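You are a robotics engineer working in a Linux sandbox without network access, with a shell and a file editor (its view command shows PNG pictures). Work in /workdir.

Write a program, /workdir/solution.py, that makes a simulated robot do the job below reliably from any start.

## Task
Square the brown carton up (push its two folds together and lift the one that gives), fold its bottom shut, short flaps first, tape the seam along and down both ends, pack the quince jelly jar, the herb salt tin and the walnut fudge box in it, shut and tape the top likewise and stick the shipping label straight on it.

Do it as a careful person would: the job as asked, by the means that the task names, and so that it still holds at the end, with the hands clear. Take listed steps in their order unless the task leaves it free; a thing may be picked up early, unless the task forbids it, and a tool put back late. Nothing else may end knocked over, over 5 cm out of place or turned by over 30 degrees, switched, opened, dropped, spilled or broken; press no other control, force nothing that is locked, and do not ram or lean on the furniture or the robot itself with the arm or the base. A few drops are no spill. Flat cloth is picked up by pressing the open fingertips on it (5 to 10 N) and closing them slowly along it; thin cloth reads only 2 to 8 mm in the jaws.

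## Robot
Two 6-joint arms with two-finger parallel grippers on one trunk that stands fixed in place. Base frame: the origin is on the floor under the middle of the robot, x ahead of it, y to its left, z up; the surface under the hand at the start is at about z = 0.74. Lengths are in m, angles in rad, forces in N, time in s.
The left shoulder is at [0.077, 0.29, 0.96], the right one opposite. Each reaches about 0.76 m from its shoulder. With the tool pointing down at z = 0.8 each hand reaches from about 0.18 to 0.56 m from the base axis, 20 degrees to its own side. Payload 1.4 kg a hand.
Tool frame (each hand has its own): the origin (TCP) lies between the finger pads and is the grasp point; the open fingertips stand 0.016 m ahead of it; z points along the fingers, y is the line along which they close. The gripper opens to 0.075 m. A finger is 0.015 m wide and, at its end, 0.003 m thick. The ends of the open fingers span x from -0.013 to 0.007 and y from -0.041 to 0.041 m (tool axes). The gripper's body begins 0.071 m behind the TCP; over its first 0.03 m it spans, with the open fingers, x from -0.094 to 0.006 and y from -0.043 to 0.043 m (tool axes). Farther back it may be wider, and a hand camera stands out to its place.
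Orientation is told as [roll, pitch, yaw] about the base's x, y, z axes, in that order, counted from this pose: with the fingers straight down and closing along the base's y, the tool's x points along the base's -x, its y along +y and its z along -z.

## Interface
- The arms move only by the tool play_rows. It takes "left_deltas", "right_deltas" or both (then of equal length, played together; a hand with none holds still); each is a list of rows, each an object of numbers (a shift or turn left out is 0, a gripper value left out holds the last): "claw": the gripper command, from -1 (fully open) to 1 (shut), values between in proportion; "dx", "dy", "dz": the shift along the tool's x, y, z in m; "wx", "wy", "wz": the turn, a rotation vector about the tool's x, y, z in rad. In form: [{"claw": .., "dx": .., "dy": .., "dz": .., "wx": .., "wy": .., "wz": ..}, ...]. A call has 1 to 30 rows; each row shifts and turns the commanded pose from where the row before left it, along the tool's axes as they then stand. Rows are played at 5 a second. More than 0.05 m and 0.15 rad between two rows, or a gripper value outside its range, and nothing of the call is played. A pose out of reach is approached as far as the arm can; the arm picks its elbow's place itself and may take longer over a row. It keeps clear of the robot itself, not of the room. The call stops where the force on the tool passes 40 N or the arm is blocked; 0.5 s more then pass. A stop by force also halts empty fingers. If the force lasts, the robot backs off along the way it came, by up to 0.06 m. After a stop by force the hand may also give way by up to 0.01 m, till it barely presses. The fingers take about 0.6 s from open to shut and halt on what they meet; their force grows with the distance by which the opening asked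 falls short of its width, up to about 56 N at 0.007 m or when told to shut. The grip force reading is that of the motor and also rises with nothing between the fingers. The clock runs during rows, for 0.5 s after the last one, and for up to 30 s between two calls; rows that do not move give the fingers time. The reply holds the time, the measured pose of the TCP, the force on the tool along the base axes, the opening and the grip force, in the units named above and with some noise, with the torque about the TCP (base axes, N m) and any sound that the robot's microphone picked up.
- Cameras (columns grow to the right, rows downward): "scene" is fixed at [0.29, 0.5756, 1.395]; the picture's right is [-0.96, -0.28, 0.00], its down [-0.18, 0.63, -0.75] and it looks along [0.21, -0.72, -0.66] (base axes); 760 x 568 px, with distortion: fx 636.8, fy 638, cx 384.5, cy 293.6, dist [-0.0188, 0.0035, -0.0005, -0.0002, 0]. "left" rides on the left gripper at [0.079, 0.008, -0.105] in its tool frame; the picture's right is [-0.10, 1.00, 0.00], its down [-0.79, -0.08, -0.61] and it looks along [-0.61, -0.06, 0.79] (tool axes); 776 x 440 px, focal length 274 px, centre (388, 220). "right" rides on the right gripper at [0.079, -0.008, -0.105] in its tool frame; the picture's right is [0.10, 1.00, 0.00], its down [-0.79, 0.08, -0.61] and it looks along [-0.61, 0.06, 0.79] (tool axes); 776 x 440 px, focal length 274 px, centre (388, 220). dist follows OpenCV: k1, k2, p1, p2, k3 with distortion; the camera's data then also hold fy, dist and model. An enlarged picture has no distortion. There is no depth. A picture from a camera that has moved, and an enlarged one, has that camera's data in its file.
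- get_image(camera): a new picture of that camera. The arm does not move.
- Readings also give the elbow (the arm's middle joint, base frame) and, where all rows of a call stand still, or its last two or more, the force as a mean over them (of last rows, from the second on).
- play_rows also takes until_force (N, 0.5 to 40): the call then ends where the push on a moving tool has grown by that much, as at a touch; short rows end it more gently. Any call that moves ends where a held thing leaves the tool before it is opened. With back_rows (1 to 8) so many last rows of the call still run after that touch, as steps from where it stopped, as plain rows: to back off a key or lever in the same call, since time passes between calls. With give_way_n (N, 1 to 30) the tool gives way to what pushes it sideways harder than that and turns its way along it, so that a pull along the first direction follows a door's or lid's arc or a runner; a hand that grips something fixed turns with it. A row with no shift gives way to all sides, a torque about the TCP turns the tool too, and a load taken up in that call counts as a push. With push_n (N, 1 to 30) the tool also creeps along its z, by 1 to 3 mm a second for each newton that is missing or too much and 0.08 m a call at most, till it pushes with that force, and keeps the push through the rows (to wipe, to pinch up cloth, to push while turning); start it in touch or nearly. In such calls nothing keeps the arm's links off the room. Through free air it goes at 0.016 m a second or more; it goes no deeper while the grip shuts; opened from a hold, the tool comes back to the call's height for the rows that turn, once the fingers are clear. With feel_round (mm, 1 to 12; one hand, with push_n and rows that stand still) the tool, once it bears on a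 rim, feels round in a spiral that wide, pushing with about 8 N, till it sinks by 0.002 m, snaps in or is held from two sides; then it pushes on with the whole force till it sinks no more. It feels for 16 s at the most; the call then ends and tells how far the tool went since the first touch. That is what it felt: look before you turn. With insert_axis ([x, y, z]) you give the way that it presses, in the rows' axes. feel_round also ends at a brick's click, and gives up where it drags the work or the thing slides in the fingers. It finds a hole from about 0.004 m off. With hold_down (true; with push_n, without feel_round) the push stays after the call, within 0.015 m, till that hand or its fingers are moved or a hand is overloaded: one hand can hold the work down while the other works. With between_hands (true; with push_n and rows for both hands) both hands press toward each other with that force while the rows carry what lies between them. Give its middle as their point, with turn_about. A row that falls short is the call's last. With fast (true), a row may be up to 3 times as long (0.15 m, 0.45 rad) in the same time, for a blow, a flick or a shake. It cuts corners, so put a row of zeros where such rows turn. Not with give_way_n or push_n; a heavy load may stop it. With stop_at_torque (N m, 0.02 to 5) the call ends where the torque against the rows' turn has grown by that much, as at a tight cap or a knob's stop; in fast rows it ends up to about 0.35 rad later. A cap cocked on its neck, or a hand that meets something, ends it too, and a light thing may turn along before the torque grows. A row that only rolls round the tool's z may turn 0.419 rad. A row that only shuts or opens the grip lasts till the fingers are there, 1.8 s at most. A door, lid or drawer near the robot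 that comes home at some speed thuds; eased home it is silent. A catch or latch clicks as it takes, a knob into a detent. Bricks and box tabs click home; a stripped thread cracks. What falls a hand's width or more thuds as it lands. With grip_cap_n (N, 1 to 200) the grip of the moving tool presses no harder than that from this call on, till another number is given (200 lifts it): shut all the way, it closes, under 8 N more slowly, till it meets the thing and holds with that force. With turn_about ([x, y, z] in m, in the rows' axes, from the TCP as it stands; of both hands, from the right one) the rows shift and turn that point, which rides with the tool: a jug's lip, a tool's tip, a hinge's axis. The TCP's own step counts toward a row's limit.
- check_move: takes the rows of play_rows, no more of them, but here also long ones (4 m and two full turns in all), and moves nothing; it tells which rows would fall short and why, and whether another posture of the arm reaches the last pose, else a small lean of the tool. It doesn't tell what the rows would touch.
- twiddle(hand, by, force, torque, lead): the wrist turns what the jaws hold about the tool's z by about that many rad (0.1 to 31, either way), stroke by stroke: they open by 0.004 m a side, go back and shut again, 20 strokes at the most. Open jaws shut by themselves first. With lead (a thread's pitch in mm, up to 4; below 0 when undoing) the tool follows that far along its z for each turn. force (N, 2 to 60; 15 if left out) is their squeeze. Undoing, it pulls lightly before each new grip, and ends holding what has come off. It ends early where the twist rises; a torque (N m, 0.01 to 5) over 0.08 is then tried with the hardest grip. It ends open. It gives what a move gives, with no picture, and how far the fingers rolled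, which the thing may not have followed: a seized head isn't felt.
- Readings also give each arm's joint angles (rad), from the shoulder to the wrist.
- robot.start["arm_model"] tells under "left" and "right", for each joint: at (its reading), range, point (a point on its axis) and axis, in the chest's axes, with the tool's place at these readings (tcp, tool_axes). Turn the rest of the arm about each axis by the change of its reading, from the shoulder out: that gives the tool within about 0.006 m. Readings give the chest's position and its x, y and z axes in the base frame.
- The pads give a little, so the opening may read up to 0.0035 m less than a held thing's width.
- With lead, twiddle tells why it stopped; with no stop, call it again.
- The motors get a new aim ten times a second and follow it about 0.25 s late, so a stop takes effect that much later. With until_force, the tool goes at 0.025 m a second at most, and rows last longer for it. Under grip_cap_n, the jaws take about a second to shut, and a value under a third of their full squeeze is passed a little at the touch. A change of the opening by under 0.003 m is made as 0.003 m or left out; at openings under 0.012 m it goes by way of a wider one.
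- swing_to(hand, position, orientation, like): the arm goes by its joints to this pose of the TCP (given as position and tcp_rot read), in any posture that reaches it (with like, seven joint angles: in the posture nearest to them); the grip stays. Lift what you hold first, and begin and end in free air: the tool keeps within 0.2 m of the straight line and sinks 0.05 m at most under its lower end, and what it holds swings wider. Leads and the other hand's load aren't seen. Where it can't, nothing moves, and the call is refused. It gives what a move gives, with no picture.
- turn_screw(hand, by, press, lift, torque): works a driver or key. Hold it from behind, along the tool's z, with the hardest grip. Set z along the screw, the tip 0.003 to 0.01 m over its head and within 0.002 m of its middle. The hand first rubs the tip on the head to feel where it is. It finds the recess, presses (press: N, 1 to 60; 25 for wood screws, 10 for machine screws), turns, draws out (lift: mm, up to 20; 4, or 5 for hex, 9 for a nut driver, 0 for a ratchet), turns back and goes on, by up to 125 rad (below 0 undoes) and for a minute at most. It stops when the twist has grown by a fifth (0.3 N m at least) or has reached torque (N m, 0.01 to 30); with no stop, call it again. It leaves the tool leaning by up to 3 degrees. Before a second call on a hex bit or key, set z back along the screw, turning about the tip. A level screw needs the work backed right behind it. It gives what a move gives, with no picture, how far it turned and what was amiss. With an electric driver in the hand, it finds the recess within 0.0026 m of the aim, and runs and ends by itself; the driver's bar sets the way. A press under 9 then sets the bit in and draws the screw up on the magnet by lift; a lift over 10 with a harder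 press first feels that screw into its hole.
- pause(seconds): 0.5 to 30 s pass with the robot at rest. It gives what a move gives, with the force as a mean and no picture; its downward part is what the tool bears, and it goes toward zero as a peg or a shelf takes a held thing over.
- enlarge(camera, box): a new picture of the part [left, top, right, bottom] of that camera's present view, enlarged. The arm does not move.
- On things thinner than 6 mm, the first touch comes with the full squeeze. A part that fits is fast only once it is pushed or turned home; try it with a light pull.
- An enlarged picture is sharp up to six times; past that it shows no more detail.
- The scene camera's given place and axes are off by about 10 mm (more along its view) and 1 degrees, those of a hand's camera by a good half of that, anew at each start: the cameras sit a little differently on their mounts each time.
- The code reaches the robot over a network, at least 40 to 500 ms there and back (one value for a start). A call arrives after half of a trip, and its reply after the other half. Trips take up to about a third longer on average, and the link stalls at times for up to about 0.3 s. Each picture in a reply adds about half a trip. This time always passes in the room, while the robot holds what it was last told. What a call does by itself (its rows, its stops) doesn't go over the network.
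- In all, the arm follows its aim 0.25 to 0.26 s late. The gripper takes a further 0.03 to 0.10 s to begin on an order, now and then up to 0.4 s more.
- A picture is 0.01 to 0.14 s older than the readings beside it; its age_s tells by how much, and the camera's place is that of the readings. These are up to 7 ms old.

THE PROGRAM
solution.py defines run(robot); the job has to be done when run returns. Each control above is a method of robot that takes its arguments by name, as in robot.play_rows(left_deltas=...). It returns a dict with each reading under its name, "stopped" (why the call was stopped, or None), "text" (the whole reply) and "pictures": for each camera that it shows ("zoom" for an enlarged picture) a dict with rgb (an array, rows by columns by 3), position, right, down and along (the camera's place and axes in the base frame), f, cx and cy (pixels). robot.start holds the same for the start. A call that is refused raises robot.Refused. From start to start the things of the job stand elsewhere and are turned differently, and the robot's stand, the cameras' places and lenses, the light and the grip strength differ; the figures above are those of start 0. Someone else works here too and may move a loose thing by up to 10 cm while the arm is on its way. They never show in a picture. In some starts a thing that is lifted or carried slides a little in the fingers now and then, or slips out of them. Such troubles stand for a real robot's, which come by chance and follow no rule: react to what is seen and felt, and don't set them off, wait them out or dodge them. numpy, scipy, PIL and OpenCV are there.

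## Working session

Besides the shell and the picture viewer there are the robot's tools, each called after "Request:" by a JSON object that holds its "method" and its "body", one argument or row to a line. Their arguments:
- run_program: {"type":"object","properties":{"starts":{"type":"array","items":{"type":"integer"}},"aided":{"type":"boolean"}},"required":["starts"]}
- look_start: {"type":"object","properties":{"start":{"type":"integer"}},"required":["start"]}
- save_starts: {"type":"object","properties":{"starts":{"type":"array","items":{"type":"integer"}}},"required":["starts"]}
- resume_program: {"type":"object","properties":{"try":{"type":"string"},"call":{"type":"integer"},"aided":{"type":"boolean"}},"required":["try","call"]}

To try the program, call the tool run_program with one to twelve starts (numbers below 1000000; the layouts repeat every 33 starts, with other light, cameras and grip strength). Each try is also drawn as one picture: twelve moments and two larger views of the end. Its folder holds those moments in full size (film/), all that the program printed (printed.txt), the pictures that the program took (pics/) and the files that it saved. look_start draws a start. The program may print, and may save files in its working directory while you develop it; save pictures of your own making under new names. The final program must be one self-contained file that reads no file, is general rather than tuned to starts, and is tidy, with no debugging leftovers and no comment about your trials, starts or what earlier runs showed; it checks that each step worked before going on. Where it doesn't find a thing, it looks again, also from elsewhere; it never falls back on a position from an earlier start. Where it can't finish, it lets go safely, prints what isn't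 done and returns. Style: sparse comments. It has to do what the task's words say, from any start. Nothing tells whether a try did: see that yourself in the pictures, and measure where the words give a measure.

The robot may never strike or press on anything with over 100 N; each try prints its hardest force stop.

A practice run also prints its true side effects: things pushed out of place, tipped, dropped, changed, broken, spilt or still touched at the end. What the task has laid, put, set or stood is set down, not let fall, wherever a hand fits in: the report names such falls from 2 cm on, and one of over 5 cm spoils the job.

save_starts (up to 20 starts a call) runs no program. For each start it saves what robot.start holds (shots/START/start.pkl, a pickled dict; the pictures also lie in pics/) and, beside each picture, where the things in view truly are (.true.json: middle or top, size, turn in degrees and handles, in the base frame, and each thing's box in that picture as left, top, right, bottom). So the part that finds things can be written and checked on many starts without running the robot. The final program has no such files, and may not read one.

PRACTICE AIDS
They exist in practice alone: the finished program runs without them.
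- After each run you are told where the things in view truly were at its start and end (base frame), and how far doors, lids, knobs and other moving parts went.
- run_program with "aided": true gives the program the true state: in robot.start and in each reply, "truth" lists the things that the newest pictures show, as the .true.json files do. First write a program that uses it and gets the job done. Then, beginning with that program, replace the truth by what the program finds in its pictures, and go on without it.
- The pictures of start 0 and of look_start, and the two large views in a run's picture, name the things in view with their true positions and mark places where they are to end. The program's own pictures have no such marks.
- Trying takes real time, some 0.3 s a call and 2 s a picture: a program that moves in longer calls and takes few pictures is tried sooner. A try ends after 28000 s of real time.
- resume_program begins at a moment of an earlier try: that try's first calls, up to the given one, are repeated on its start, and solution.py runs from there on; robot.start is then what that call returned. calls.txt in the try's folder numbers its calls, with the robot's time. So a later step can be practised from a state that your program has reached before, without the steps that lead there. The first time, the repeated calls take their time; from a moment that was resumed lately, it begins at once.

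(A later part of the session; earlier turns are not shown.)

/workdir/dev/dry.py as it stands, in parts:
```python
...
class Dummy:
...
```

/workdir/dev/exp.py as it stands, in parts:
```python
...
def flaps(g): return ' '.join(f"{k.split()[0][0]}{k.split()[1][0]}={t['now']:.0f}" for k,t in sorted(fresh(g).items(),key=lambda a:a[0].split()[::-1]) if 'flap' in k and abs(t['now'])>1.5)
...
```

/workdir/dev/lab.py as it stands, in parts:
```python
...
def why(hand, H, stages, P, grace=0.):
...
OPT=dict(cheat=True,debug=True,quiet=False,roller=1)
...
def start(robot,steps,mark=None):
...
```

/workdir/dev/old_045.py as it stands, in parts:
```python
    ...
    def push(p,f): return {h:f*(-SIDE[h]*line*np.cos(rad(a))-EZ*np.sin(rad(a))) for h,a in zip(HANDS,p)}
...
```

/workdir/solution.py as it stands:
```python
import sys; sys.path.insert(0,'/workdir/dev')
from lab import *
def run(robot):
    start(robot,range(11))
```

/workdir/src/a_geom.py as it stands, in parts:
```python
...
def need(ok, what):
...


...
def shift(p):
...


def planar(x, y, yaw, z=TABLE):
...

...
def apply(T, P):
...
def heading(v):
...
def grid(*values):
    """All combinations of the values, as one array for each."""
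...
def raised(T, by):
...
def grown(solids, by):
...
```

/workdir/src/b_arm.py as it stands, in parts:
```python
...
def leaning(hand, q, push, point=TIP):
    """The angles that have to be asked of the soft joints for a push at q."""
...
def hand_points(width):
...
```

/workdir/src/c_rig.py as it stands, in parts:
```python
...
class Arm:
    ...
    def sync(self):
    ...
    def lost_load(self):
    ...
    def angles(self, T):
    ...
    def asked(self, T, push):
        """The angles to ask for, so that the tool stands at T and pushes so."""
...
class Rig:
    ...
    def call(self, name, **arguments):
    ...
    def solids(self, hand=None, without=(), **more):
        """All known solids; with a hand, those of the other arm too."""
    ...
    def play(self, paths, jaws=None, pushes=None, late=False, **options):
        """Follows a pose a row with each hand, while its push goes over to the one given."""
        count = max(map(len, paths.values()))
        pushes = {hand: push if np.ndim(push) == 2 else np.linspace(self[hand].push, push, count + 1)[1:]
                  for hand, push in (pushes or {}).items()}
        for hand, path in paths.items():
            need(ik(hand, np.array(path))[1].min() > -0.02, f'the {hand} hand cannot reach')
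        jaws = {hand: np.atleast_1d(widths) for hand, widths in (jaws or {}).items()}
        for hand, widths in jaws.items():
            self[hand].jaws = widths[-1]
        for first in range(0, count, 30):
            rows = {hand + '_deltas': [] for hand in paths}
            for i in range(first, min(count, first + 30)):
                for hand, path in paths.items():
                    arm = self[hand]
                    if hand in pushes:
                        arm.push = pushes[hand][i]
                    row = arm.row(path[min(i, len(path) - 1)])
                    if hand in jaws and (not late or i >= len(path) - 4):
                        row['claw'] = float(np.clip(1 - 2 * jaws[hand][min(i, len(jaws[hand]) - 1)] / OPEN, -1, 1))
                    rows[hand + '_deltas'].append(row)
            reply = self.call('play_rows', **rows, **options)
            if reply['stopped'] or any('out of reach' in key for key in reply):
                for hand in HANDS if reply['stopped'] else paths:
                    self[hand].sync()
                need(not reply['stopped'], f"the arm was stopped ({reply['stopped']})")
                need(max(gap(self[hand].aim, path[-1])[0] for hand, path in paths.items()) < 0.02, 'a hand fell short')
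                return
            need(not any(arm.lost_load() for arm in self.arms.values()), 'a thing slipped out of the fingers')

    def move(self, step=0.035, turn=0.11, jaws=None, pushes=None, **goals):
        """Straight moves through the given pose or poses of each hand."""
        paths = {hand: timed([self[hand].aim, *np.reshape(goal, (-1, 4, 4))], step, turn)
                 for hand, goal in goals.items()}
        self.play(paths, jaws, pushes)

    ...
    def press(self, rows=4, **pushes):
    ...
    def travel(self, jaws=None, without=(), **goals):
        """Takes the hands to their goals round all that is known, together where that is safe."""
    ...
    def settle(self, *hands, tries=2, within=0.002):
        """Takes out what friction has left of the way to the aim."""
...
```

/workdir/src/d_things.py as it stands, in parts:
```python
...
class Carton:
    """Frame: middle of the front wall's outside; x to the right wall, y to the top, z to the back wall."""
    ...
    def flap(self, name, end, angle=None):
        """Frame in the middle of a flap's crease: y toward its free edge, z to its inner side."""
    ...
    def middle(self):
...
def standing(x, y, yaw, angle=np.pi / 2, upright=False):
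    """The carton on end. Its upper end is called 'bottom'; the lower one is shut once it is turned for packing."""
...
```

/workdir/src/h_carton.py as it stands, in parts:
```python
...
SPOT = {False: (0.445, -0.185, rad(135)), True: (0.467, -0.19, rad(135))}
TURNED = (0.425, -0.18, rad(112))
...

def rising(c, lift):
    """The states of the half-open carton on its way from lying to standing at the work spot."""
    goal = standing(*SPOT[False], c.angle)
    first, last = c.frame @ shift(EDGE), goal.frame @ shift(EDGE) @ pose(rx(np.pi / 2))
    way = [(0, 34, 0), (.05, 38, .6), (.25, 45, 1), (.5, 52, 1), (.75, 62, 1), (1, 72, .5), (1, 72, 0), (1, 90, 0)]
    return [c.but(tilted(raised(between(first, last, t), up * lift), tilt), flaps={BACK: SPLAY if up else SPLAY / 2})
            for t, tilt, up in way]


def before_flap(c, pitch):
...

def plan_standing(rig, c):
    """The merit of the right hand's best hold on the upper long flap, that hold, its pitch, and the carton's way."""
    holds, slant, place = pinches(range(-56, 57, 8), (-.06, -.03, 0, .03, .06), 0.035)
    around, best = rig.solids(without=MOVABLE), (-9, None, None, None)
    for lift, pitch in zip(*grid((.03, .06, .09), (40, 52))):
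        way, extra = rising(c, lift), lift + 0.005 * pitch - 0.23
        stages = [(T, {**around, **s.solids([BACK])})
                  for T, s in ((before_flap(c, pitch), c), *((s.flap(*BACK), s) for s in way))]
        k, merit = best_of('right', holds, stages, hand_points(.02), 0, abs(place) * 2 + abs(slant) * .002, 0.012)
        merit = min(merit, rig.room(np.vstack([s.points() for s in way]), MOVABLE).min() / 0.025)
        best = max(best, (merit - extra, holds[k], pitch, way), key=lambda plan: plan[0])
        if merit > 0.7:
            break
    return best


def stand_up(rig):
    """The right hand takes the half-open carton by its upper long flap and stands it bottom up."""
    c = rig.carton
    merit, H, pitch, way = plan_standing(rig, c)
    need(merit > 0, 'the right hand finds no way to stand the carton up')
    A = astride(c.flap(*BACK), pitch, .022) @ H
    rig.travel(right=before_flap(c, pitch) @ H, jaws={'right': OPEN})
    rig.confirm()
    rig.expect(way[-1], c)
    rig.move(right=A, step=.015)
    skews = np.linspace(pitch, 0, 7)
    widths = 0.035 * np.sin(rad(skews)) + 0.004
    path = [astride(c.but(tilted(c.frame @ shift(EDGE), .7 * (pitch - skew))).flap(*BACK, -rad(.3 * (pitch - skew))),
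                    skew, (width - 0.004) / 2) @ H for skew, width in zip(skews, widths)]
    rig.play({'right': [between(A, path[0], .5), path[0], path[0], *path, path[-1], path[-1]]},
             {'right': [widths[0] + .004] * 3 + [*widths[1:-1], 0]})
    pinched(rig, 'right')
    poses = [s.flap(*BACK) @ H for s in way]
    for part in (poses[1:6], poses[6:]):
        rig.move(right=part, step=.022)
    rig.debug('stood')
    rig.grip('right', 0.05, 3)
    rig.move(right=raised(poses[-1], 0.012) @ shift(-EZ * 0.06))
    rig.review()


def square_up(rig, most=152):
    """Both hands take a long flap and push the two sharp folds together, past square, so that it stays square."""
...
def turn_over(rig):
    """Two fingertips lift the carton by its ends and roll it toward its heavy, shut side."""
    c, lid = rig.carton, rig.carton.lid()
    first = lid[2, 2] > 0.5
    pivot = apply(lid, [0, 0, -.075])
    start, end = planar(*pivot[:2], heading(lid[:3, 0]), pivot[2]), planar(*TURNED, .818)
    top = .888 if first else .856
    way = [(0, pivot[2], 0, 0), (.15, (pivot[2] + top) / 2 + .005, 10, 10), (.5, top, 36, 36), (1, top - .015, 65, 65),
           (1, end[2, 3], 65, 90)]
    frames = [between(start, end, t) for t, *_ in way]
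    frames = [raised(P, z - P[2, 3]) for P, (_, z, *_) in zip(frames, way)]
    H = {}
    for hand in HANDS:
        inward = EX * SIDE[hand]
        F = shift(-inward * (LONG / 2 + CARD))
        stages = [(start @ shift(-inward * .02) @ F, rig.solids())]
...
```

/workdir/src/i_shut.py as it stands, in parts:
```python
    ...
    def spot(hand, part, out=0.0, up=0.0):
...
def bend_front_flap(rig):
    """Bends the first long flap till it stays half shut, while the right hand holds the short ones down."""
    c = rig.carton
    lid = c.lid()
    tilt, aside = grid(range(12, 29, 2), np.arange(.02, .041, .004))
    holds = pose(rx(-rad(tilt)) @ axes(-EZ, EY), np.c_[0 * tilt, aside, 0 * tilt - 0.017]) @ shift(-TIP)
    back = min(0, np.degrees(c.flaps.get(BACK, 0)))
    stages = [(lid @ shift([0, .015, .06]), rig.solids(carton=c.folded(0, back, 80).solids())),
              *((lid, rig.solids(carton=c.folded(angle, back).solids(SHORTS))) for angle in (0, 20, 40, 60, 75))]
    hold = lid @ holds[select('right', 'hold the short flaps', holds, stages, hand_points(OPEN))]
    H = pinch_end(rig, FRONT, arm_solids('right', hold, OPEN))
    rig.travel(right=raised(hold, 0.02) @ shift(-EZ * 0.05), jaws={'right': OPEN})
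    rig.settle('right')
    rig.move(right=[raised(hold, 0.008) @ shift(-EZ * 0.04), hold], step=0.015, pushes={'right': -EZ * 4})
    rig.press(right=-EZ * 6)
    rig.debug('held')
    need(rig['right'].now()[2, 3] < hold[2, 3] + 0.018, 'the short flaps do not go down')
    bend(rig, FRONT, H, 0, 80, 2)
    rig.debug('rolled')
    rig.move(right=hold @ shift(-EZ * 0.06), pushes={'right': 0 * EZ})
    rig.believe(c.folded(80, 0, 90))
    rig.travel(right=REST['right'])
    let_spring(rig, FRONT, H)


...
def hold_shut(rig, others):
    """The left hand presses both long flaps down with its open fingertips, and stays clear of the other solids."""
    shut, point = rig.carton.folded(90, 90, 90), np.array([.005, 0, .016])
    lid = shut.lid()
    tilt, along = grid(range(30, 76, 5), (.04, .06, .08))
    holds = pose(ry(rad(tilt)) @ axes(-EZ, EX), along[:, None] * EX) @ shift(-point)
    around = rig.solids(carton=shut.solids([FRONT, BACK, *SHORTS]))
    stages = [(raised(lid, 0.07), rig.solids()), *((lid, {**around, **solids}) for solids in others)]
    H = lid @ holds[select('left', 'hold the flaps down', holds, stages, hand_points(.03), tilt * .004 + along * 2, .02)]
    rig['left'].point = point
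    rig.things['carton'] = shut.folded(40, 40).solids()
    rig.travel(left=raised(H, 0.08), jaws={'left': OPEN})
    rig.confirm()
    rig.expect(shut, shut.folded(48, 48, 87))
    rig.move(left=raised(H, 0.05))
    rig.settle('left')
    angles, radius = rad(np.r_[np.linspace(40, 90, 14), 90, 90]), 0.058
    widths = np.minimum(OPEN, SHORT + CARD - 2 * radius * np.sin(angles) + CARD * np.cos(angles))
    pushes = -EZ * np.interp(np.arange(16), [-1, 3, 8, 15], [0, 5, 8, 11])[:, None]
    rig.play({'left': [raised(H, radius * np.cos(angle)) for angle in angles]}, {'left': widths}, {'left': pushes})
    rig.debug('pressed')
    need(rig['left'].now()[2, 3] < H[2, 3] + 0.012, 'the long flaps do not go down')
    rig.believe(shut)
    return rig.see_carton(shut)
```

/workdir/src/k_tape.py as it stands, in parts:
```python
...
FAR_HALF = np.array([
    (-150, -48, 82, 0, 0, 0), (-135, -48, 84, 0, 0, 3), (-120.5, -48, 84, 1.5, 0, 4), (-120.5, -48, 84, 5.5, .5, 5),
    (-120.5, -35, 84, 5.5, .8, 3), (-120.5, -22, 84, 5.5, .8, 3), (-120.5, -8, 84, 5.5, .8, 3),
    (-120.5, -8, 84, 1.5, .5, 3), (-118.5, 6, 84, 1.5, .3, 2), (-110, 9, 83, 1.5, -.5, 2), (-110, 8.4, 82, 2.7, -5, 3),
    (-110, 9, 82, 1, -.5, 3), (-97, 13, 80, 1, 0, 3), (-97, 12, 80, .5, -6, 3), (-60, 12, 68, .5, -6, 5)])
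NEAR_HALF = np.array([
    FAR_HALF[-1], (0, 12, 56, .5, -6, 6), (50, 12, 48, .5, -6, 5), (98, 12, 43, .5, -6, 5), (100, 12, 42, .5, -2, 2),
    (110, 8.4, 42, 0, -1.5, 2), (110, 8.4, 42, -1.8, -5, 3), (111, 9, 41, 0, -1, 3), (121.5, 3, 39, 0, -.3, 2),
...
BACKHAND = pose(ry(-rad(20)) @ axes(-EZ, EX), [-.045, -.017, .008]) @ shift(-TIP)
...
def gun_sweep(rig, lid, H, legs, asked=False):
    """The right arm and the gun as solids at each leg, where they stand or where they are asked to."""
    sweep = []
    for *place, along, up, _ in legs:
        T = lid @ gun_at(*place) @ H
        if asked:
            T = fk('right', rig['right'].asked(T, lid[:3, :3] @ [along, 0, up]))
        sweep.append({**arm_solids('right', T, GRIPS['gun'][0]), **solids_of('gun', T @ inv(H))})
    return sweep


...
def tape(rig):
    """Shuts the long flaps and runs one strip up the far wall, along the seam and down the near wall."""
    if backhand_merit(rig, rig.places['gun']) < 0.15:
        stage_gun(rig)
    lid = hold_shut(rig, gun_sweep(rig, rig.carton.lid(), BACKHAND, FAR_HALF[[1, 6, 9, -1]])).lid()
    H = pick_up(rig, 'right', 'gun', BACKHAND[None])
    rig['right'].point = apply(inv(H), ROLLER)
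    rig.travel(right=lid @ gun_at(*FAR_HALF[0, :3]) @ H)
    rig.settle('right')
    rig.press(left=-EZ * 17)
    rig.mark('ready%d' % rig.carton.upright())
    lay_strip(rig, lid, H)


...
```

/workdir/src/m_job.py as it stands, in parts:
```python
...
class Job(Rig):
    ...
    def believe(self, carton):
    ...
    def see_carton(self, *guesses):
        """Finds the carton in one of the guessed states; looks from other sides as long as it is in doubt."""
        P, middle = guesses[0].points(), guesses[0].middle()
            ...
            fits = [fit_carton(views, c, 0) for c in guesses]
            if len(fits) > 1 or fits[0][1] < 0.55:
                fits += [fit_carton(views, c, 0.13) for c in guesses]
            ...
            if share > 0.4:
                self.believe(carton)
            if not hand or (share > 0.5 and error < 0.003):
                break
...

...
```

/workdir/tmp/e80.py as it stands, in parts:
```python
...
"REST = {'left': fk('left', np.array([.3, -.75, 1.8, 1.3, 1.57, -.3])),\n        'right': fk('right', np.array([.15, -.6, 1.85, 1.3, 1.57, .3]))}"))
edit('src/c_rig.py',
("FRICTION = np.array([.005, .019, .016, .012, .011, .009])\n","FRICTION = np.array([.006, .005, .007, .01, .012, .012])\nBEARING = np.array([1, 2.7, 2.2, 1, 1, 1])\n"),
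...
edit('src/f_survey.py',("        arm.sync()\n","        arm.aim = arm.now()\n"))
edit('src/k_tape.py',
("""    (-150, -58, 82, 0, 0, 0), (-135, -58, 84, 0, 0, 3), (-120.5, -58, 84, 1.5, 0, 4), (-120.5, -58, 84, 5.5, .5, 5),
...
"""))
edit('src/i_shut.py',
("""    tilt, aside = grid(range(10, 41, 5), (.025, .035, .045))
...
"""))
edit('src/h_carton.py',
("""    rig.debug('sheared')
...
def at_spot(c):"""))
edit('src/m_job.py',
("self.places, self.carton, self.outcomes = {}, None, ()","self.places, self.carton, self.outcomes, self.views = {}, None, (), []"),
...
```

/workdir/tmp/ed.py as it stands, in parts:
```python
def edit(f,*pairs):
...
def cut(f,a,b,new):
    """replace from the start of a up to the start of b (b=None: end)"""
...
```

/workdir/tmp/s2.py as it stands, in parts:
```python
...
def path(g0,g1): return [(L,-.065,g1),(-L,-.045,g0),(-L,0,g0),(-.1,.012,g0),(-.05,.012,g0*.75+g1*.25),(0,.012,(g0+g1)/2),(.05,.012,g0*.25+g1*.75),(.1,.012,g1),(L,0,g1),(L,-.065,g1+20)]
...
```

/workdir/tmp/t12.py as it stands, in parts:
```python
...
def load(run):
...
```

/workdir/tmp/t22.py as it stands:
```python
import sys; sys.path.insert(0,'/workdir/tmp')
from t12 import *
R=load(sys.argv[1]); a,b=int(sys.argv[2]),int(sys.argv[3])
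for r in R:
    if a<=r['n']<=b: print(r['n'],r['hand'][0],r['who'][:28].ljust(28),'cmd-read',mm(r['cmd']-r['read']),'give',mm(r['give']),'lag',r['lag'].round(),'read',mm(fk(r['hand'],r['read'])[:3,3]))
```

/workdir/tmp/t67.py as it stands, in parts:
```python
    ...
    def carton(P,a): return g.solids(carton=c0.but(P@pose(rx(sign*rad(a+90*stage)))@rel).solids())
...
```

```bash
cd /workdir; sed -n 160,172p runs/079_start0/printed.txt | cut -c1-420; cat tmp/ed.py; cat tmp/dry.sh; cat tmp/dall.py; sed -n 1,80p dev/dry.py
```

```text
   371 [-110.     9.    82.     1.    -0.5] at [-111   -3    7] w 21.6 F [ 1.  1. -7.] 
  TEXT 372 stops so far: 1, the hardest at 53 N
   372 [-97.  13.  80.   1.   0.] at [-111   -1   13] w 21.6 F [-7. -3. -2.] 
  TEXT 373 stops so far: 1, the hardest at 53 N
   373 [-97.   12.   80.    0.5  -6. ] at [-115    2    9] w 21.6 F [-4. -1.  1.] 
  TEXT 374 stops so far: 1, the hardest at 53 N
   374 [-60.   12.   68.    0.5  -6. ] at [-92  13  11] w 22.0 F [-3. -1.  2.] 
  TEXT 375 heard: snap / stops so far: 1, the hardest at 53 N / stopped in row 4 (left hand): the held thing left the tool; the commanded pose is now the measured one
[375 630s] HITCH the arm was stopped (stopped in row 4 (left hand): the held thing left the tool; the commanded pose is now the measured one)
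[376 630s] (HITCH the arm was stopped (stopped in row 4 (left hand): the held thing left the tool; the commanded pose is now the measured one)) [ 424 -207  866] yaw=133 up=-1.00 wall=87.3 bb=34 fb=43 lb=93 rb=88 l:[ 52 -38  18] e=[0 0 0] r:[-11  16 -25] e=[0 0 0]
  TEXT 377 stops so far: 1, the hardest at 53 N
  TEXT 378 stops so far: 1, the hardest at 53 N
  TEXT 379 stops so far: 1, the hardest at 53 N
def edit(f,*pairs):
    s=open(f).read()
    for a,b in pairs:
        assert s.count(a)==1,(f,a,s.count(a))
        s=s.replace(a,b)
    open(f,'w').write(s)
def cut(f,a,b,new):
    """replace from the start of a up to the start of b (b=None: end)"""
    s=open(f).read(); assert s.count(a)==1,(f,a,s.count(a)); i=s.index(a); j=len(s) if b is None else s.index(b,i+1)
    open(f,'w').write(s[:i]+new+s[j:])
#!/bin/bash
cd /workdir; timeout 550 python3 dev/dry.py ${1:-3} 2>&1 | cut -c1-${3:-250} | tail -${2:-60}
"""dry runs over layouts: python tmp/dall.py steps(comma) layouts..."""
import sys,os; os.environ['DRY']='1'; os.environ['OMP_NUM_THREADS']='1'; os.environ['OPENBLAS_NUM_THREADS']='1'; sys.path.insert(0,'/workdir/dev')
import io,contextlib,multiprocessing,traceback
from dry import Dummy
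from lab import *
import lab
OPT['quiet']=True
def spy(name,f):
    o=getattr(lab,name)
    def w(*a,**k):
        r=o(*a,**k); t=f(r,*a)
        if t: print(' ',t)
        return r
    setattr(lab,name,w)
spy('slide_flat',lambda r,g,D:f"slide{mm(D[:2,3]-g.c0[:2,3])}{deg(wrap(heading(D[:3,0])-heading(g.c0[:3,0]))):.0f}")
spy('flat_goal',lambda r,g:setattr(g,'c0',g.carton.frame))
spy('put_down',lambda r,g,h,G:f"{g.cur}{mm(G[:2,3])}"+(f"{deg(heading(G[:3,0])):.0f}" if g.cur=='gun' else '') if caller(3)!='lay_strip' and caller(3)!='return_gun' else 0)
def one(n):
    f=io.StringIO(); t=time.time(); d=Dummy(n)
    with contextlib.redirect_stdout(f):
        try: start(d,eval(sys.argv[1]))
        except Exception: print('EXC',traceback.format_exc()[-400:])
    L=[]
    for l in f.getvalue().split('\n'):
        l=l.strip().split(' z=')[0]
        if l and l not in L and not any(k in l for k in os.environ.get('SKIP','zzz').split(',')): L.append(l)
    return f'{n} ({time.time()-t:.0f}s,{d.t:.0f}s): '+'; '.join(L)
with multiprocessing.Pool(2) as p:
    for r in p.imap(one,list(map(int,sys.argv[2:])) or range(33)): print(r[:420],flush=True)
"""dry run: python3 dev/dry.py START  (kinematic dummy, blank pictures)"""
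import sys,os,json,pickle,runpy; sys.path.insert(0,'/workdir/dev')
from kin import *
class Dummy:
    class Refused(Exception): pass
    def __init__(s,n):
        s.start=pickle.load(open(f'/workdir/shots/{n}/start.pkl','rb')); T={}
        for c in ['scene','left','right']:
            for t in json.load(open(f'/workdir/shots/{n}/pics/000_{c}.true.json'))['things']: T[t['name']]=t
        s.start['truth']=list(T.values()); s.n=n
        s.T={h:pose(rpy(s.start[h+'_tcp_rot']),s.start[h+'_position']) for h in SIDE}; s.t=0; s.w={h:.075 for h in SIDE}
        s.X={}
        for h in SIDE:
            p=s.start['pictures'][h]; s.X[h]=inv(s.T[h])@pose(np.c_[p['right'],p['down'],p['along']],p['position'])
    def reply(s):
        r=dict(stopped=None,text='',time=round(s.t,1),pictures={})
        for h in SIDE:
            r[h+'_position']=list(s.T[h][:3,3]); r[h+'_tcp_rot']=list(Rotation.from_matrix(s.T[h][:3,:3]@DOWN).as_euler('xyz'))
            r[h+'_force']=[0,0,0]; r[h+'_moment']=[0,0,0]; r[h+'_width']=s.w[h]; r[h+'_grip_force']=0
        return r
    def play_rows(s,left_deltas=None,right_deltas=None,**k):
        for h,rows in (('left',left_deltas),('right',right_deltas)):
            for r in rows or []:
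                v=np.array([r.get(k,0) for k in ('dx','dy','dz','wx','wy','wz')]); s.T[h]=s.T[h]@pose(rotv(v[3:]),v[:3])
                if 'claw' in r: s.w[h]=round((1-r['claw'])*.0375,4)
        s.t+=.7+.2*len(left_deltas or right_deltas); return s.reply()
    def swing_to(s,hand,position,orientation): s.T[hand]=pose(rpy(orientation),position); s.t+=2; return s.reply()
    def check_move(s,**k): return dict(text='',stopped=None)
    def pause(s,seconds): s.t+=seconds; return s.reply()
    def get_image(s,camera):
        p=dict(s.start['pictures'][camera])
        if camera in SIDE:
            C=s.T[camera]@s.X[camera]; p.update(position=C[:3,3],right=C[:3,0],down=C[:3,1],along=C[:3,2])
        return dict(stopped=None,text='',pictures={camera:p})
    def enlarge(s,camera,box): return dict(stopped=None,text='',pictures={'zoom':s.get_image(camera)['pictures'][camera]})
if __name__=='__main__':
    os.makedirs('/tmp/dry',exist_ok=True); os.chdir('/tmp/dry'); os.environ['DRY']='1'
    d=Dummy(int(sys.argv[1])); runpy.run_path('/workdir/solution.py')['run'](d); print('dry ok',d.t)
```

```bash
cd /workdir; cat > tmp/t30.py <<'E'
import sys,os; os.environ['DRY']='1'; sys.path.insert(0,'/workdir/dev')
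from dry import Dummy
from lab import *
OPT['quiet']=True
g=start(Dummy(12),[0,1])
def half(x,y,yaw,a):
    c=Carton(planar(0,0,rad(yaw)),rad(a)); return c.but(shift(np.r_[np.array([x,y])-c.middle()[:2],0])@c.frame)
c=half(.465,-.232,-67,39)
m,H,pitch,way=plan_standing(g,c); print(m,pitch,H.round(2))
around=g.solids(without=MOVABLE)
why('right',H,[(T,{**around,**s.solids([BACK])}) for T,s in ((before_flap(c,pitch),c),*((s.flap(*BACK),s) for s in way))],hand_points(.02))
for yaw in (-110,-95,-80,-65,-50):
    print('yaw',yaw)
    for x in (.42,.46,.50,.54,.58):
        print('  ',x,[round(plan_standing(g,half(x,y,yaw,42))[0],1) for y in (-.32,-.26,-.2,-.14,-.08)])
E
time python tmp/t30.py 2>&1 | cut -c1-200
```

```text
-0.6141690125442523 40 [[ 0.96  0.   -0.28 -0.03]
 [-0.28  0.   -0.96  0.05]
 [ 0.    1.    0.    0.  ]
 [ 0.    0.    0.    1.  ]]
     p=[ 353 -310  856] z=[ 0.57  0.54 -0.62] q=[-0.36 -0.14  2.8  -0.03  0.79 -2.24] m=-0.18 table 30
     p=[ 468 -261  958] z=[ 0.54  0.53 -0.66] q=[-0.05 -0.03  2.21  0.3   0.99 -1.93] m=0.13 table 30
     p=[ 471 -244  990] z=[ 0.45  0.41 -0.8 ] q=[ 0.09  0.04  1.88  0.68  1.2  -1.73] m=0.33 table 30
     p=[ 445 -203 1014] z=[ 0.5   0.14 -0.86] q=[ 0.36  0.08  1.7   0.82  1.61 -1.  ] m=0.72 table 30
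     p=[ 440 -163 1022] z=[ 0.41 -0.12 -0.9 ] q=[ 0.49  0.38  1.23  1.2   1.87 -0.2 ] m=0.34 table 30
     p=[ 447 -159 1028] z=[ 0.26 -0.19 -0.95] q=[0.42 0.64 0.77 1.57 1.86 0.47] m=-0.03 table 30
     p=[ 434 -156 1010] z=[ 0.19 -0.19 -0.96] q=[0.37 0.5  1.05 1.47 1.83 1.15] m=0.06 table 30
     p=[ 440 -150  995] z=[ 0.09 -0.3  -0.95] q=[0.41 0.73 0.74 1.7  1.89 1.18] m=-0.17 table 30
     p=[ 386 -205  974] z=[ 0.3  -0.09 -0.95] q=[0.25 0.08 1.76 1.02 1.73 1.04] m=0.52 table 30
yaw -110
   0.42 [np.float64(0.2), np.float64(0.1), np.float64(0.2), np.float64(0.5), np.float64(0.0)]
   0.46 [np.float64(0.6), np.float64(0.2), np.float64(0.4), np.float64(0.5), np.float64(0.0)]
   0.5 [np.float64(0.6), np.float64(0.5), np.float64(0.5), np.float64(0.6), np.float64(0.0)]
   0.54 [np.float64(0.7), np.float64(0.6), np.float64(0.6), np.float64(0.7), np.float64(0.0)]
   0.58 [np.float64(0.7), np.float64(0.7), np.float64(0.7), np.float64(0.7), np.float64(0.3)]
yaw -95
   0.42 [np.float64(0.1), np.float64(0.3), np.float64(0.2), np.float64(0.2), np.float64(0.0)]
   0.46 [np.float64(0.2), np.float64(0.4), np.float64(0.6), np.float64(0.4), np.float64(0.0)]
   0.5 [np.float64(0.5), np.float64(0.5), np.float64(0.6), np.float64(0.3), np.float64(0.0)]
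   0.54 [np.float64(0.5), np.float64(0.5), np.float64(0.7), np.float64(0.6), np.float64(0.0)]
   0.58 [np.float64(0.5), np.float64(0.5), np.float64(0.7), np.float64(0.7), np.float64(0.0)]
yaw -80
   0.42 [np.float64(-0.7), np.float64(-0.2), np.float64(0.4), np.float64(0.4), np.float64(0.1)]
   0.46 [np.float64(-0.6), np.float64(-0.1), np.float64(0.4), np.float64(0.0), np.float64(0.0)]
   0.5 [np.float64(-0.4), np.float64(0.2), np.float64(0.5), np.float64(0.0), np.float64(0.0)]
   0.54 [np.float64(-0.2), np.float64(0.2), np.float64(0.5), np.float64(0.0), np.float64(0.0)]
   0.58 [np.float64(-0.2), np.float64(0.2), np.float64(0.5), np.float64(0.2), np.float64(0.0)]
yaw -65
   0.42 [np.float64(-1.0), np.float64(-1.0), np.float64(-0.5), np.float64(0.2), np.float64(0.2)]
   0.46 [np.float64(-1.0), np.float64(-1.0), np.float64(-0.3), np.float64(0.2), np.float64(0.0)]
   0.5 [np.float64(-1.0), np.float64(-0.8), np.float64(-0.2), np.float64(0.0), np.float64(0.0)]
   0.54 [np.float64(-1.0), np.float64(-0.8), np.float64(-0.2), np.float64(0.0), np.float64(0.0)]
   0.58 [np.float64(-1.0), np.float64(-0.7), np.float64(-0.4), np.float64(0.0), np.float64(0.0)]
yaw -50
   0.42 [np.float64(-1.0), np.float64(-1.0), np.float64(-1.0), np.float64(-0.7), np.float64(-0.2)]
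   0.46 [np.float64(-1.0), np.float64(-1.0), np.float64(-1.0), np.float64(-0.8), np.float64(-0.2)]
   0.5 [np.float64(-1.0), np.float64(-1.0), np.float64(-1.0), np.float64(-0.8), np.float64(-0.2)]
   0.54 [np.float64(-1.0), np.float64(-1.0), np.float64(-1.0), np.float64(-0.8), np.float64(-0.2)]
   0.58 [np.float64(-1.0), np.float64(-1.0), np.float64(-1.0), np.float64(-0.7), np.float64(-0.5)]
real	0m20.496s
user	0m20.107s
sys	0m0.091s
```

```bash
cd /workdir/runs/080_start5; ls pics | wc -l; ls pics | head -12 | tr '\n' ' '; echo; awk '{print $2}' calls.txt | sort | uniq -c | sort -rn | head; head -8 calls.txt | cut -c1-200; ls | grep -v "^fit_\|^see_" | tr '\n' ' '; du -sh . ; df -h /workdir | tail -1; nproc; free -m
```

```text
486
000_left.json 000_left.png 000_right.json 000_right.png 000_scene.json 000_scene.png 001_zoom.json 001_zoom.png 005_left.json 005_left.png 007_left.json 007_left.png 
      1 998.3
      1 995.7
      1 995.4
      1 992.4
      1 991.9
      1 991.4
      1 991.1
      1 986.7
      1 984.1
      1 981.3
1 0.2 s enlarge
2 3.3 s play_rows
3 6.9 s play_rows
4 7.2 s get_image
5 11.4 s play_rows
6 11.7 s get_image
7 14.1 s play_rows
8 14.3 s get_image
calls.txt film film.png joints.pkl label_729.pkl label_763.pkl label_766.pkl mark_half.pkl mark_ready0.pkl mark_ready1.pkl mark_s0.pkl mark_s1.pkl mark_s10.pkl mark_s2.pkl mark_s3.pkl mark_s4.pkl mark_s5.pkl mark_s6.pkl mark_s7.pkl mark_s8.pkl mark_s9.pkl mark_short0.pkl mark_short1.pkl mark_stood.pkl pics printed.txt solution.py tape_309_21_-100.pkl tape_312_6_-15.pkl tape_312_6_-5.pkl tape_710_21_-100.pkl tape_713_6_-15.pkl tape_713_6_-5.pkl 484M	.
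/dev/vda        252G  5.1G   77G   7% /
2
               total        used        free      shared  buff/cache   available
Mem:            3984         358        3574          13         280        3626
Swap:              0           0           0
```

```bash
cd /workdir; cp -r src tmp/src_bak4; cat > tmp/e1.py <<'E'
import sys; sys.path.insert(0,'/workdir/tmp')
from ed import *
cut('src/c_rig.py',"        for first in range(0, count, 30):\n","    def move(self, step","""        first = 0
        while first < count:
            rows = {hand + '_deltas': [] for hand in paths}
            for i in range(first, min(count, first + 30)):
                for hand, path in paths.items():
                    arm = self[hand]
                    if hand in pushes:
                        arm.push = pushes[hand][i]
                    row = arm.row(path[min(i, len(path) - 1)])
                    if hand in jaws and (not late or i >= len(path) - 4):
                        row['claw'] = float(np.clip(1 - 2 * jaws[hand][min(i, len(jaws[hand]) - 1)] / OPEN, -1, 1))
                    rows[hand + '_deltas'].append(row)
            reply = self.call('play_rows', **rows, **options)
            row = self.brushed(reply['stopped'] or '', paths, jaws)
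            if row:
                for hand in paths:
                    self[hand].command = self[hand].read
                first, count = first + row, max(count, first + row + 2)
                continue
            if reply['stopped'] or any('out of reach' in key for key in reply):
                for hand in HANDS if reply['stopped'] else paths:
                    self[hand].sync()
                need(not reply['stopped'], f"the arm was stopped ({reply['stopped']})")
                need(max(gap(self[hand].aim, path[-1])[0] for hand, path in paths.items()) < 0.02, 'a hand fell short')
                return
            need(not any(arm.lost_load() for arm in self.arms.values()), 'a thing slipped out of the fingers')
            first += 30

    def brushed(self, reason, moving, jaws):
        \"\"\"The row at which a call ended because something only touched by both fingers left them.\"\"\"
        found = re.search(r'row (\\d+) \\((\\w+) hand\\): the held thing left', reason)
        if found and not any(self[hand].push.any() for hand in HANDS if hand not in moving):
            arm = self[found[2]]
            if not len(arm.load) and (arm.hand in jaws or arm.jaws > 0.001):
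                return int(found[1])
        return None

""")
edit('src/c_rig.py',("arm.push = pushes[hand][i]","arm.push = pushes[hand][min(i, len(pushes[hand]) - 1)]"))
edit('src/h_carton.py',
("""def rising(c, lift):
    \"\"\"The states of the half-open carton on its way from lying to standing at the work spot.\"\"\"
    goal = standing(*SPOT[False], c.angle)
""","""def rising(c, lift, askew):
    \"\"\"The states of the half-open carton on its way from lying to standing at the work spot.\"\"\"
    goal = standing(*np.add(SPOT[False], [0, 0, rad(askew)]), c.angle)
"""),
("""    for lift, pitch in zip(*grid((.03, .06, .09), (40, 52))):
        way, extra = rising(c, lift), lift + 0.005 * pitch - 0.23
""","""    for askew, lift, pitch in zip(*grid(askews, (.03, .06, .09), (40, 52))):
        way, extra = rising(c, lift, askew), lift + 0.005 * (pitch + askew) - 0.23
"""),
("def plan_standing(rig, c):","def plan_standing(rig, c, askews=(0,)):"),
("merit, H, pitch, way = plan_standing(rig, c)\n    need(merit > 0,","merit, H, pitch, way = plan_standing(rig, c, (0, 20, 40))\n    need(merit > -0.1,"),
)
E
python tmp/e1.py; cat > tmp/t30.py <<'E'
import sys,os; os.environ['DRY']='1'; sys.path.insert(0,'/workdir/dev')
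from dry import Dummy
from lab import *
OPT['quiet']=True
g=start(Dummy(12),[0,1])
def half(x,y,yaw,a):
    c=Carton(planar(0,0,rad(yaw)),rad(a)); return c.but(shift(np.r_[np.array([x,y])-c.middle()[:2],0])@c.frame)
for yaw in (-80,-65,-50):
    print('yaw',yaw)
    for x in (.42,.46,.50,.54,.58):
        print('  ',x,*[f"{(p:=plan_standing(g,half(x,y,yaw,42),(0,20,40)))[0]:.1f}/{deg(heading(p[3][-1].frame[:3,0])):.0f}" for y in (-.32,-.26,-.2,-.14)])
for yaw in (135,155,175):
    g.believe(standing(*SPOT[False][:2],rad(yaw),rad(48)))
    try: square_up(g); print(yaw,'ok')
    except Failed as e: print(yaw,e)
    g.travel(**REST)
E
time python tmp/t30.py 2>&1 | cut -c1-200
```

```text
yaw -80
   0.42 -0.5/155 0.3/155 0.4/135 0.4/135
   0.46 -0.2/155 0.4/155 0.6/155 0.0/135
   0.5 0.0/175 0.5/155 0.6/155 0.0/135
   0.54 -0.0/155 0.6/175 0.9/155 0.0/135
   0.58 0.1/175 0.7/175 0.9/155 0.2/135
yaw -65
   0.42 -1.0/135 -1.0/135 0.1/175 0.4/155
   0.46 -1.0/135 -0.9/155 0.1/175 0.4/155
   0.5 -1.0/135 -0.7/175 -0.2/155 0.0/135
   0.54 -1.0/175 -0.7/155 -0.1/155 0.0/135
   0.58 -1.0/175 -0.6/175 -0.1/175 0.0/135
yaw -50
   0.42 -1.0/135 -1.0/135 -1.0/135 -0.6/175
   0.46 -1.0/135 -1.0/135 -1.0/135 -0.6/175
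   0.5 -1.0/135 -1.0/135 -1.0/135 -0.7/175
   0.54 -1.0/135 -1.0/135 -1.0/135 -0.7/155
   0.58 -1.0/135 -1.0/135 -1.0/135 -0.7/155
  low l square the carton: m=0.32 z=[ 0.38 -0.67 -0.64]
135 ok
155 ok
175 ok
real	0m28.389s
user	0m26.855s
sys	0m0.069s
```

```bash
cd /workdir; python tmp/t22.py 080_start5 315 348 | cut -c1-170; python - <<'E'
import sys; sys.path.insert(0,'/workdir/tmp')
from t12 import *
for r in load('080_start5'):
    if 319<=r['n']<=324: print(r['n'],r['hand'],'F',np.round(r['F'],1),'push',r['push'].round(1), 'z',fk(r['hand'],r['at'])[:3,2].round(2),'x',fk(r['hand'],r['at'])[:3,0].round(2))
E
```

```text
317 l move.play                    cmd-read [ -3  22 -24   9  -1  -9] give [0 0 0 0 0 0] lag [-1.  1. -1.  1. -1. -1.] read [356 -90 855]
317 r move.play                    cmd-read [  7 -45  36 -41 -20  24] give [0 0 0 0 0 0] lag [ 1. -1.  1. -1. -1.  1.] read [ 520 -265  840]
318 l settle.play                  cmd-read [  8  23 -26 -23  21  11] give [0 0 0 0 0 0] lag [ 1.  1. -1. -1.  1.  1.] read [355 -94 858]
319 l move.play                    cmd-read [ -11   17  -56 -111   -5  -39] give [  -5   -9  -28 -123   -5  -25] lag [-1.  1. -1.  1.  0. -0.] read [360 -95 860]
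319 r move.play                    cmd-read [ 42 -20  28  70 -29   1] give [ 32   9  18  69 -13  -5] lag [ 1. -1.  1. -1. -1.  1.] read [ 518 -261  839]
320 l together.play                cmd-read [   0  -34  -11 -134  -28  -38] give [  -1  -11  -31 -141   -5  -26] lag [-1. -1.  1.  1. -1. -1.] read [369 -84 891]
320 r together.play                cmd-read [ 32 -31  27 104 -29  10] give [ 32   5  18  85 -37  -3] lag [-0. -1.  1.  1.  1.  1.] read [ 507 -268  863]
322 l together.play                cmd-read [  10   11  -57 -128  -38  -14] give [   5  -10  -30 -141   -8  -26] lag [-1.  1. -1.  1. -1.  1.] read [379 -69 901]
322 r together.play                cmd-read [ 47 -31   1 118 -38  11] give [ 33   2  16 100 -61  -3] lag [ 1. -1. -1.  1.  1.  1.] read [ 488 -273  888]
324 l together.play                cmd-read [  14    4  -33 -118  -64  -26] give [  14   -9  -23 -103  -29  -26] lag [-1.  1. -1.  1. -1. -1.] read [391 -57 884]
324 r together.play                cmd-read [ 46  25 -13 116 -66   8] give [ 33   2  12  88 -85  -4] lag [ 1.  1. -1.  1.  1.  1.] read [ 460 -280  877]
326 l together.play                cmd-read [  19   19   -6 -136  -11  -21] give [ 14  -9 -23 -93 -15 -23] lag [-1.  1.  1. -1. -1. -1.] read [392 -60 840]
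326 r together.play                cmd-read [ 46  31  29  60 -74   4] give [ 33   7  15  84 -80  -4] lag [ 1.  1.  1. -1.  1.  1.] read [ 462 -282  822]
328 l press.play                   cmd-read [  7  20  10 -10  13  12] give [0 0 0 0 0 0] lag [-1.  1.  1. -1. -1. -1.] read [390 -58 835]
328 r press.play                   cmd-read [  9  14  11 -11  -5   9] give [0 0 0 0 0 0] lag [ 1.  1.  1. -1.  1.  1.] read [ 463 -284  817]
329 l move.play                    cmd-read [ -4 -32  23 -15  -1   5] give [0 0 0 0 0 0] lag [-1. -1.  1.  1. -1. -1.] read [374 -32 833]
329 r move.play                    cmd-read [ -6  22 -23  19   6  -9] give [0 0 0 0 0 0] lag [-1.  1. -1.  1.  1. -1.] read [ 474 -312  821]
330 l sweep.play                   cmd-read [ -1 -12 -10  11  14  23] give [0 0 0 0 0 0] lag [-1. -1. -1.  1.  1.  1.] read [ 216  267 1127]
330 r sweep.play                   cmd-read [15 -9 13 14 18 -3] give [0 0 0 0 0 0] lag [ 1. -1.  1.  1.  1. -1.] read [ 238 -264 1086]
334 l sweep.play                   cmd-read [  7  10  25 -36  12  20] give [0 0 0 0 0 0] lag [ 1.  1.  1. -1.  1.  1.] read [374 -43 856]
334 r sweep.play                   cmd-read [ -4  13  11 -31 -26  21] give [0 0 0 0 0 0] lag [-1.  1.  1. -1. -1.  1.] read [ 468 -305  834]
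338 l move.play                    cmd-read [  7  15 -25  21  14   9] give [0 0 0 0 0 0] lag [ 1.  1. -1.  1.  1.  1.] read [378 -57 855]
338 r move.play                    cmd-read [  6 -34  14 -16  19  11] give [0 0 0 0 0 0] lag [ 1. -1.  1. -1.  1.  1.] read [ 464 -288  836]
339 l settle.play                  cmd-read [  7 -28 -19  14  13 -11] give [0 0 0 0 0 0] lag [ 1. -1. -1.  1.  1. -1.] read [380 -58 860]
339 r settle.play                  cmd-read [  6 -29   6  26  13 -11] give [0 0 0 0 0 0] lag [ 1. -1.  1.  1.  1. -1.] read [ 464 -288  839]
340 l move.play                    cmd-read [ 24  10 -54 -99 -25  36] give [  16   -9  -28 -117  -41   24] lag [ 1.  1. -1.  1.  1.  0.] read [380 -63 860]
340 r move.play                    cmd-read [ 47 -22  31  21 -63  15] give [ 35   7  18  37 -84   0] lag [ 1. -1.  1. -1.  1.  1.] read [ 463 -284  839]
341 l together.play                cmd-read [ 14 -29 -61 -99 -50  42] give [  16  -10  -28 -126  -36   26] lag [-1. -1. -1.  1. -1.  1.] read [385 -61 893]
341 r together.play                cmd-read [ 45 -24   3  76 -60  -1] give [ 34   3  17  53 -82   3] lag [ 1. -1. -1.  1.  1. -1.] read [ 462 -283  865]
343 l together.play                cmd-read [ 10  14 -61 -92 -35  41] give [  15   -8  -25 -115  -23   26] lag [-1.  1. -1.  1. -1.  1.] read [384 -60 902]
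343 r together.play                cmd-read [ 42  20  -5 119 -47   2] give [ 34   2  15  79 -75   3] lag [ 1.  1. -1.  1.  1. -0.] read [ 461 -281  886]
345 l together.play                cmd-read [ 10  13 -51 -72 -21  42] give [ 14  -9 -21 -84 -11  25] lag [-1.  1. -1.  1. -1.  1.] read [387 -59 888]
345 r together.play                cmd-read [ 46  24  -7 126 -58  13] give [ 33   2  12  87 -81   1] lag [ 1.  1. -1.  1.  1.  1.] read [ 463 -281  876]
347 l together.play                cmd-read [  12    9  -13 -101   -2   33] give [ 14  -9 -21 -80  -1  24] lag [-1.  1.  1. -1. -1.  1.] read [389 -59 833]
347 r together.play                cmd-read [ 43  26  23  81 -66   4] give [ 34   8  16  83 -75   1] lag [ 1.  1.  1. -1.  1.  1.] read [ 464 -281  817]
319 left F [-9.1 11.5  1.1] push [ 4.9 -5.   0. ] z [ 0.5  -0.39 -0.77] x [0.8  0.55 0.25]
319 right F [ 8.6 -7.9 -0.9] push [-4.9  5.   0. ] z [ 0.3   0.92 -0.27] x [-0.87  0.38  0.32]
320 left F [-2.8  1.5 -1.3] push [ 4.6 -5.3  0.6] z [ 0.39 -0.5  -0.77] x [0.85 0.53 0.09]
320 right F [ 8.1 -7.1 -4.3] push [-4.6  5.3  0.6] z [ 0.29  0.85 -0.43] x [-0.79  0.47  0.39]
322 left F [-7.8  9.4 -0.7] push [ 3.8 -5.9  0.6] z [ 0.05 -0.73 -0.68] x [ 0.85  0.39 -0.36]
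322 right F [ 3.1 -7.1 -2.1] push [-3.8  5.9  0.6] z [ 0.18  0.67 -0.72] x [-0.56  0.67  0.49]
324 left F [-9.1  8.1 -0.7] push [ 2.6 -6.5  0.6] z [-0.36 -0.84 -0.41] x [ 0.63  0.11 -0.77]
324 right F [-3.1 -5.9 -0.5] push [-2.6  6.5  0.6] z [-0.09  0.46 -0.88] x [-0.2   0.86  0.47]
```

```bash
cd /workdir/runs/080_start5; ls pics | grep -E "^3(1[3-9]|2[0-9])_.*png"; python /workdir/tmp/mont.py /workdir/tmp/m.png 2 1.0 pics/321_scene.png pics/323_scene.png
```

```text
327_scene.png[ WARN:0@0.010] global loadsave.cpp:275 findDecoder imread_('pics/321_scene.png'): can't open/read file: check file path/integrity
[ WARN:0@0.010] global loadsave.cpp:275 findDecoder imread_('pics/323_scene.png'): can't open/read file: check file path/integrity
Traceback (most recent call last):
  File "/workdir/tmp/mont.py", line 13, in <module>
    mont(sys.argv[4:],int(sys.argv[2]),sys.argv[1],float(sys.argv[3]))
    ~~~~^^^^^^^^^^^^^^^^^^^^^^^^^^^^^^^^^^^^^^^^^^^^^^^^^^^^^^^^^^^^^^
  File "/workdir/tmp/mont.py", line 4, in mont
    ims=[cv2.resize(i,None,fx=scale,fy=scale,interpolation=cv2.INTER_AREA if scale<1 else cv2.INTER_CUBIC) for i in ims]
         ~~~~~~~~~~^^^^^^^^^^^^^^^^^^^^^^^^^^^^^^^^^^^^^^^^^^^^^^^^^^^^^^^^^^^^^^^^^^^^^^^^^^^^^^^^^^^^^^^
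cv2.error: OpenCV(4.12.0) /io/opencv/modules/imgproc/src/resize.cpp:4208: error: (-215:Assertion failed) !ssize.empty() in function 'resize'
```

```bash
cd /workdir; cat > tmp/e2.py <<'E'
import sys; sys.path.insert(0,'/workdir/tmp')
from ed import *
edit('src/i_shut.py',
("np.c_[0 * tilt, aside, 0 * tilt - 0.017])","np.c_[0 * tilt, aside, 0 * tilt - 0.011])"),
("tilt, aside = grid(range(12, 29, 2), np.arange(.02, .041, .004))","tilt, aside = grid(range(8, 29, 2), np.arange(.012, .041, .004))"),
("back = min(0, np.degrees(c.flaps.get(BACK, 0)))","back = 7 + np.clip(np.degrees(c.flaps.get(BACK, 0)), -4, 0)"),
("lid @ shift([0, .015, .06])","lid @ shift([0, .01, .06])"),
("""    rig.travel(right=raised(hold, 0.02) @ shift(-EZ * 0.05), jaws={'right': OPEN})
    rig.settle('right')
    rig.move(right=[raised(hold, 0.008) @ shift(-EZ * 0.04), hold], step=0.015, pushes={'right': -EZ * 4})
    rig.press(right=-EZ * 6)
""","""    rig.travel(right=raised(hold, 0.035) @ shift(-EZ * 0.03), jaws={'right': OPEN})
    rig.settle('right')
    rig.move(right=[raised(hold, 0.03), hold], step=0.015, pushes={'right': -EZ * 4})
"""),
("need(rig['right'].now()[2, 3] < hold[2, 3] + 0.018,","need(rig['right'].now()[2, 3] < hold[2, 3] + 0.016,"),
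("rig.move(right=hold @ shift(-EZ * 0.06), pushes","rig.move(right=raised(hold, 0.02) @ shift(-EZ * 0.045), pushes"),
("""    stages = [(raised(lid, 0.07), rig.solids()), *((lid, {**around, **solids}) for solids in others)]
""","""    stages = [(raised(lid, 0.07), rig.solids()), *((lid, {**around, **solids}) for solids in others),
              (raised(lid, 0.025), grown(others[-1], 0.01))]
"""))
edit('src/k_tape.py',
("(-97, 12, 80, .5, -6, 3), (-60, 12, 68, .5, -6, 5)])","(-97, 12, 80, .5, -6, 3), (-70, 12, 74, .5, -6, 4)])"),
("FAR_HALF[-1], (0, 12, 56, .5, -6, 6),","FAR_HALF[-1], (0, 12, 56, .5, -6, 7),"),
("    lid = hold_shut(rig, gun_sweep(rig, rig.carton.lid(), BACKHAND, FAR_HALF[[1, 6, 9, -1]])).lid()\n",
 "    lid = rig.carton.lid()\n    sweep = gun_sweep(rig, lid, BACKHAND, FAR_HALF[[1, 6, 9, -1]]) + gun_sweep(rig, lid, BACKHAND, FAR_HALF[-1:], True)\n    lid = hold_shut(rig, sweep).lid()\n"),
("""        if asked:
            T = fk('right', rig['right'].asked(T, lid[:3, :3] @ [along, 0, up]))
""","""        if asked:
            q = leaning('right', rig['right'].angles(T), lid[:3, :3] @ [along, 0, up], apply(inv(H), ROLLER))
            T = fk('right', leaning('right', q, EZ * GRIPS['gun'][3], apply(inv(H), GRIPS['gun'][4])))
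"""))
edit('src/h_carton.py',
("pivot = apply(lid, [0, 0, -.075])","pivot = apply(lid, [0, 0, -.079])"),
("planar(*TURNED, .818)","planar(*TURNED, .821)"),
("top = .888 if first else .856","top = .9 if first else .865"),
("(.5, top, 36, 36), (1, top - .015, 65, 65),","(.5, top, 36, 36), (1, top - .01, 65, 65),"))
edit('src/m_job.py',
("if len(fits) > 1 or fits[0][1] < 0.55:","if len(fits) > 1 or fits[0][1] < 0.48:"),
("if not hand or (share > 0.5 and error < 0.003):","if not hand or (share > 0.42 and error < 0.0035):"))
E
python tmp/e2.py; sed -i 's/m<(.45 if OPT\[.quiet.\] else .7)/m<(.45 if OPT["quiet"] else .9)/' dev/lab.py; bash tmp/dry.sh 5 70 200
```

```text
  low r take the gun: m=0.88 z=[ 0.34  0.15 -0.93]
  low l fold a short flap: m=0.21 z=[ 0.08 -0.47 -0.88]
  low r fold a short flap: m=0.31 z=[ 0.34  0.57 -0.75]
  low l fold a short flap: m=0.21 z=[ 0.08 -0.47 -0.88]
  low r fold a short flap: m=0.31 z=[ 0.34  0.57 -0.75]
  low l bend a long flap: m=0.41 z=[ 0.67 -0.67 -0.31]
  low l bend a long flap: m=0.58 z=[ 0.67 -0.67 -0.31]
  low l hold the flaps down: m=0.90 z=[ 0.5  -0.5  -0.71]
  low r take the gun: m=0.52 z=[ 0.34  0.06 -0.94]
  low l turn_over: m=0.88 z=[ 0.5  -0.43 -0.75]
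  low r turn_over: m=0.73 z=[ 0.27  0.93 -0.26]
  low r take the jar: m=0.70 z=[ 0.14  0.1  -0.98]
  low r take the tin: m=0.89 z=[-0.07  0.06 -1.  ]
  low l fold a short flap: m=0.78 z=[ 0.61 -0.04 -0.79]
  low r fold a short flap: m=0.56 z=[ 0.22  0.36 -0.91]
  low l fold a short flap: m=0.78 z=[ 0.61 -0.04 -0.79]
  low r fold a short flap: m=0.56 z=[ 0.22  0.36 -0.91]
  low r hold the short flaps: m=0.75 z=[ 0.24  0.24 -0.94]
  low l bend a long flap: m=0.39 z=[ 0.7  -0.7  -0.17]
  low l bend a long flap: m=0.26 z=[ 0.67 -0.67 -0.31]
  low l hold the flaps down: m=0.90 z=[ 0.5  -0.5  -0.71]
  low r take the gun: m=0.52 z=[ 0.34  0.06 -0.94]
  low l hold_aside: m=0.88 z=[ 0.09 -0.66 -0.75]
  low r stick_label: m=0.88 z=[ 0.03  0.08 -1.  ]
  low r take the gun: m=0.88 z=[ 0.37  0.07 -0.93]
dry ok 756.5999999999988
```

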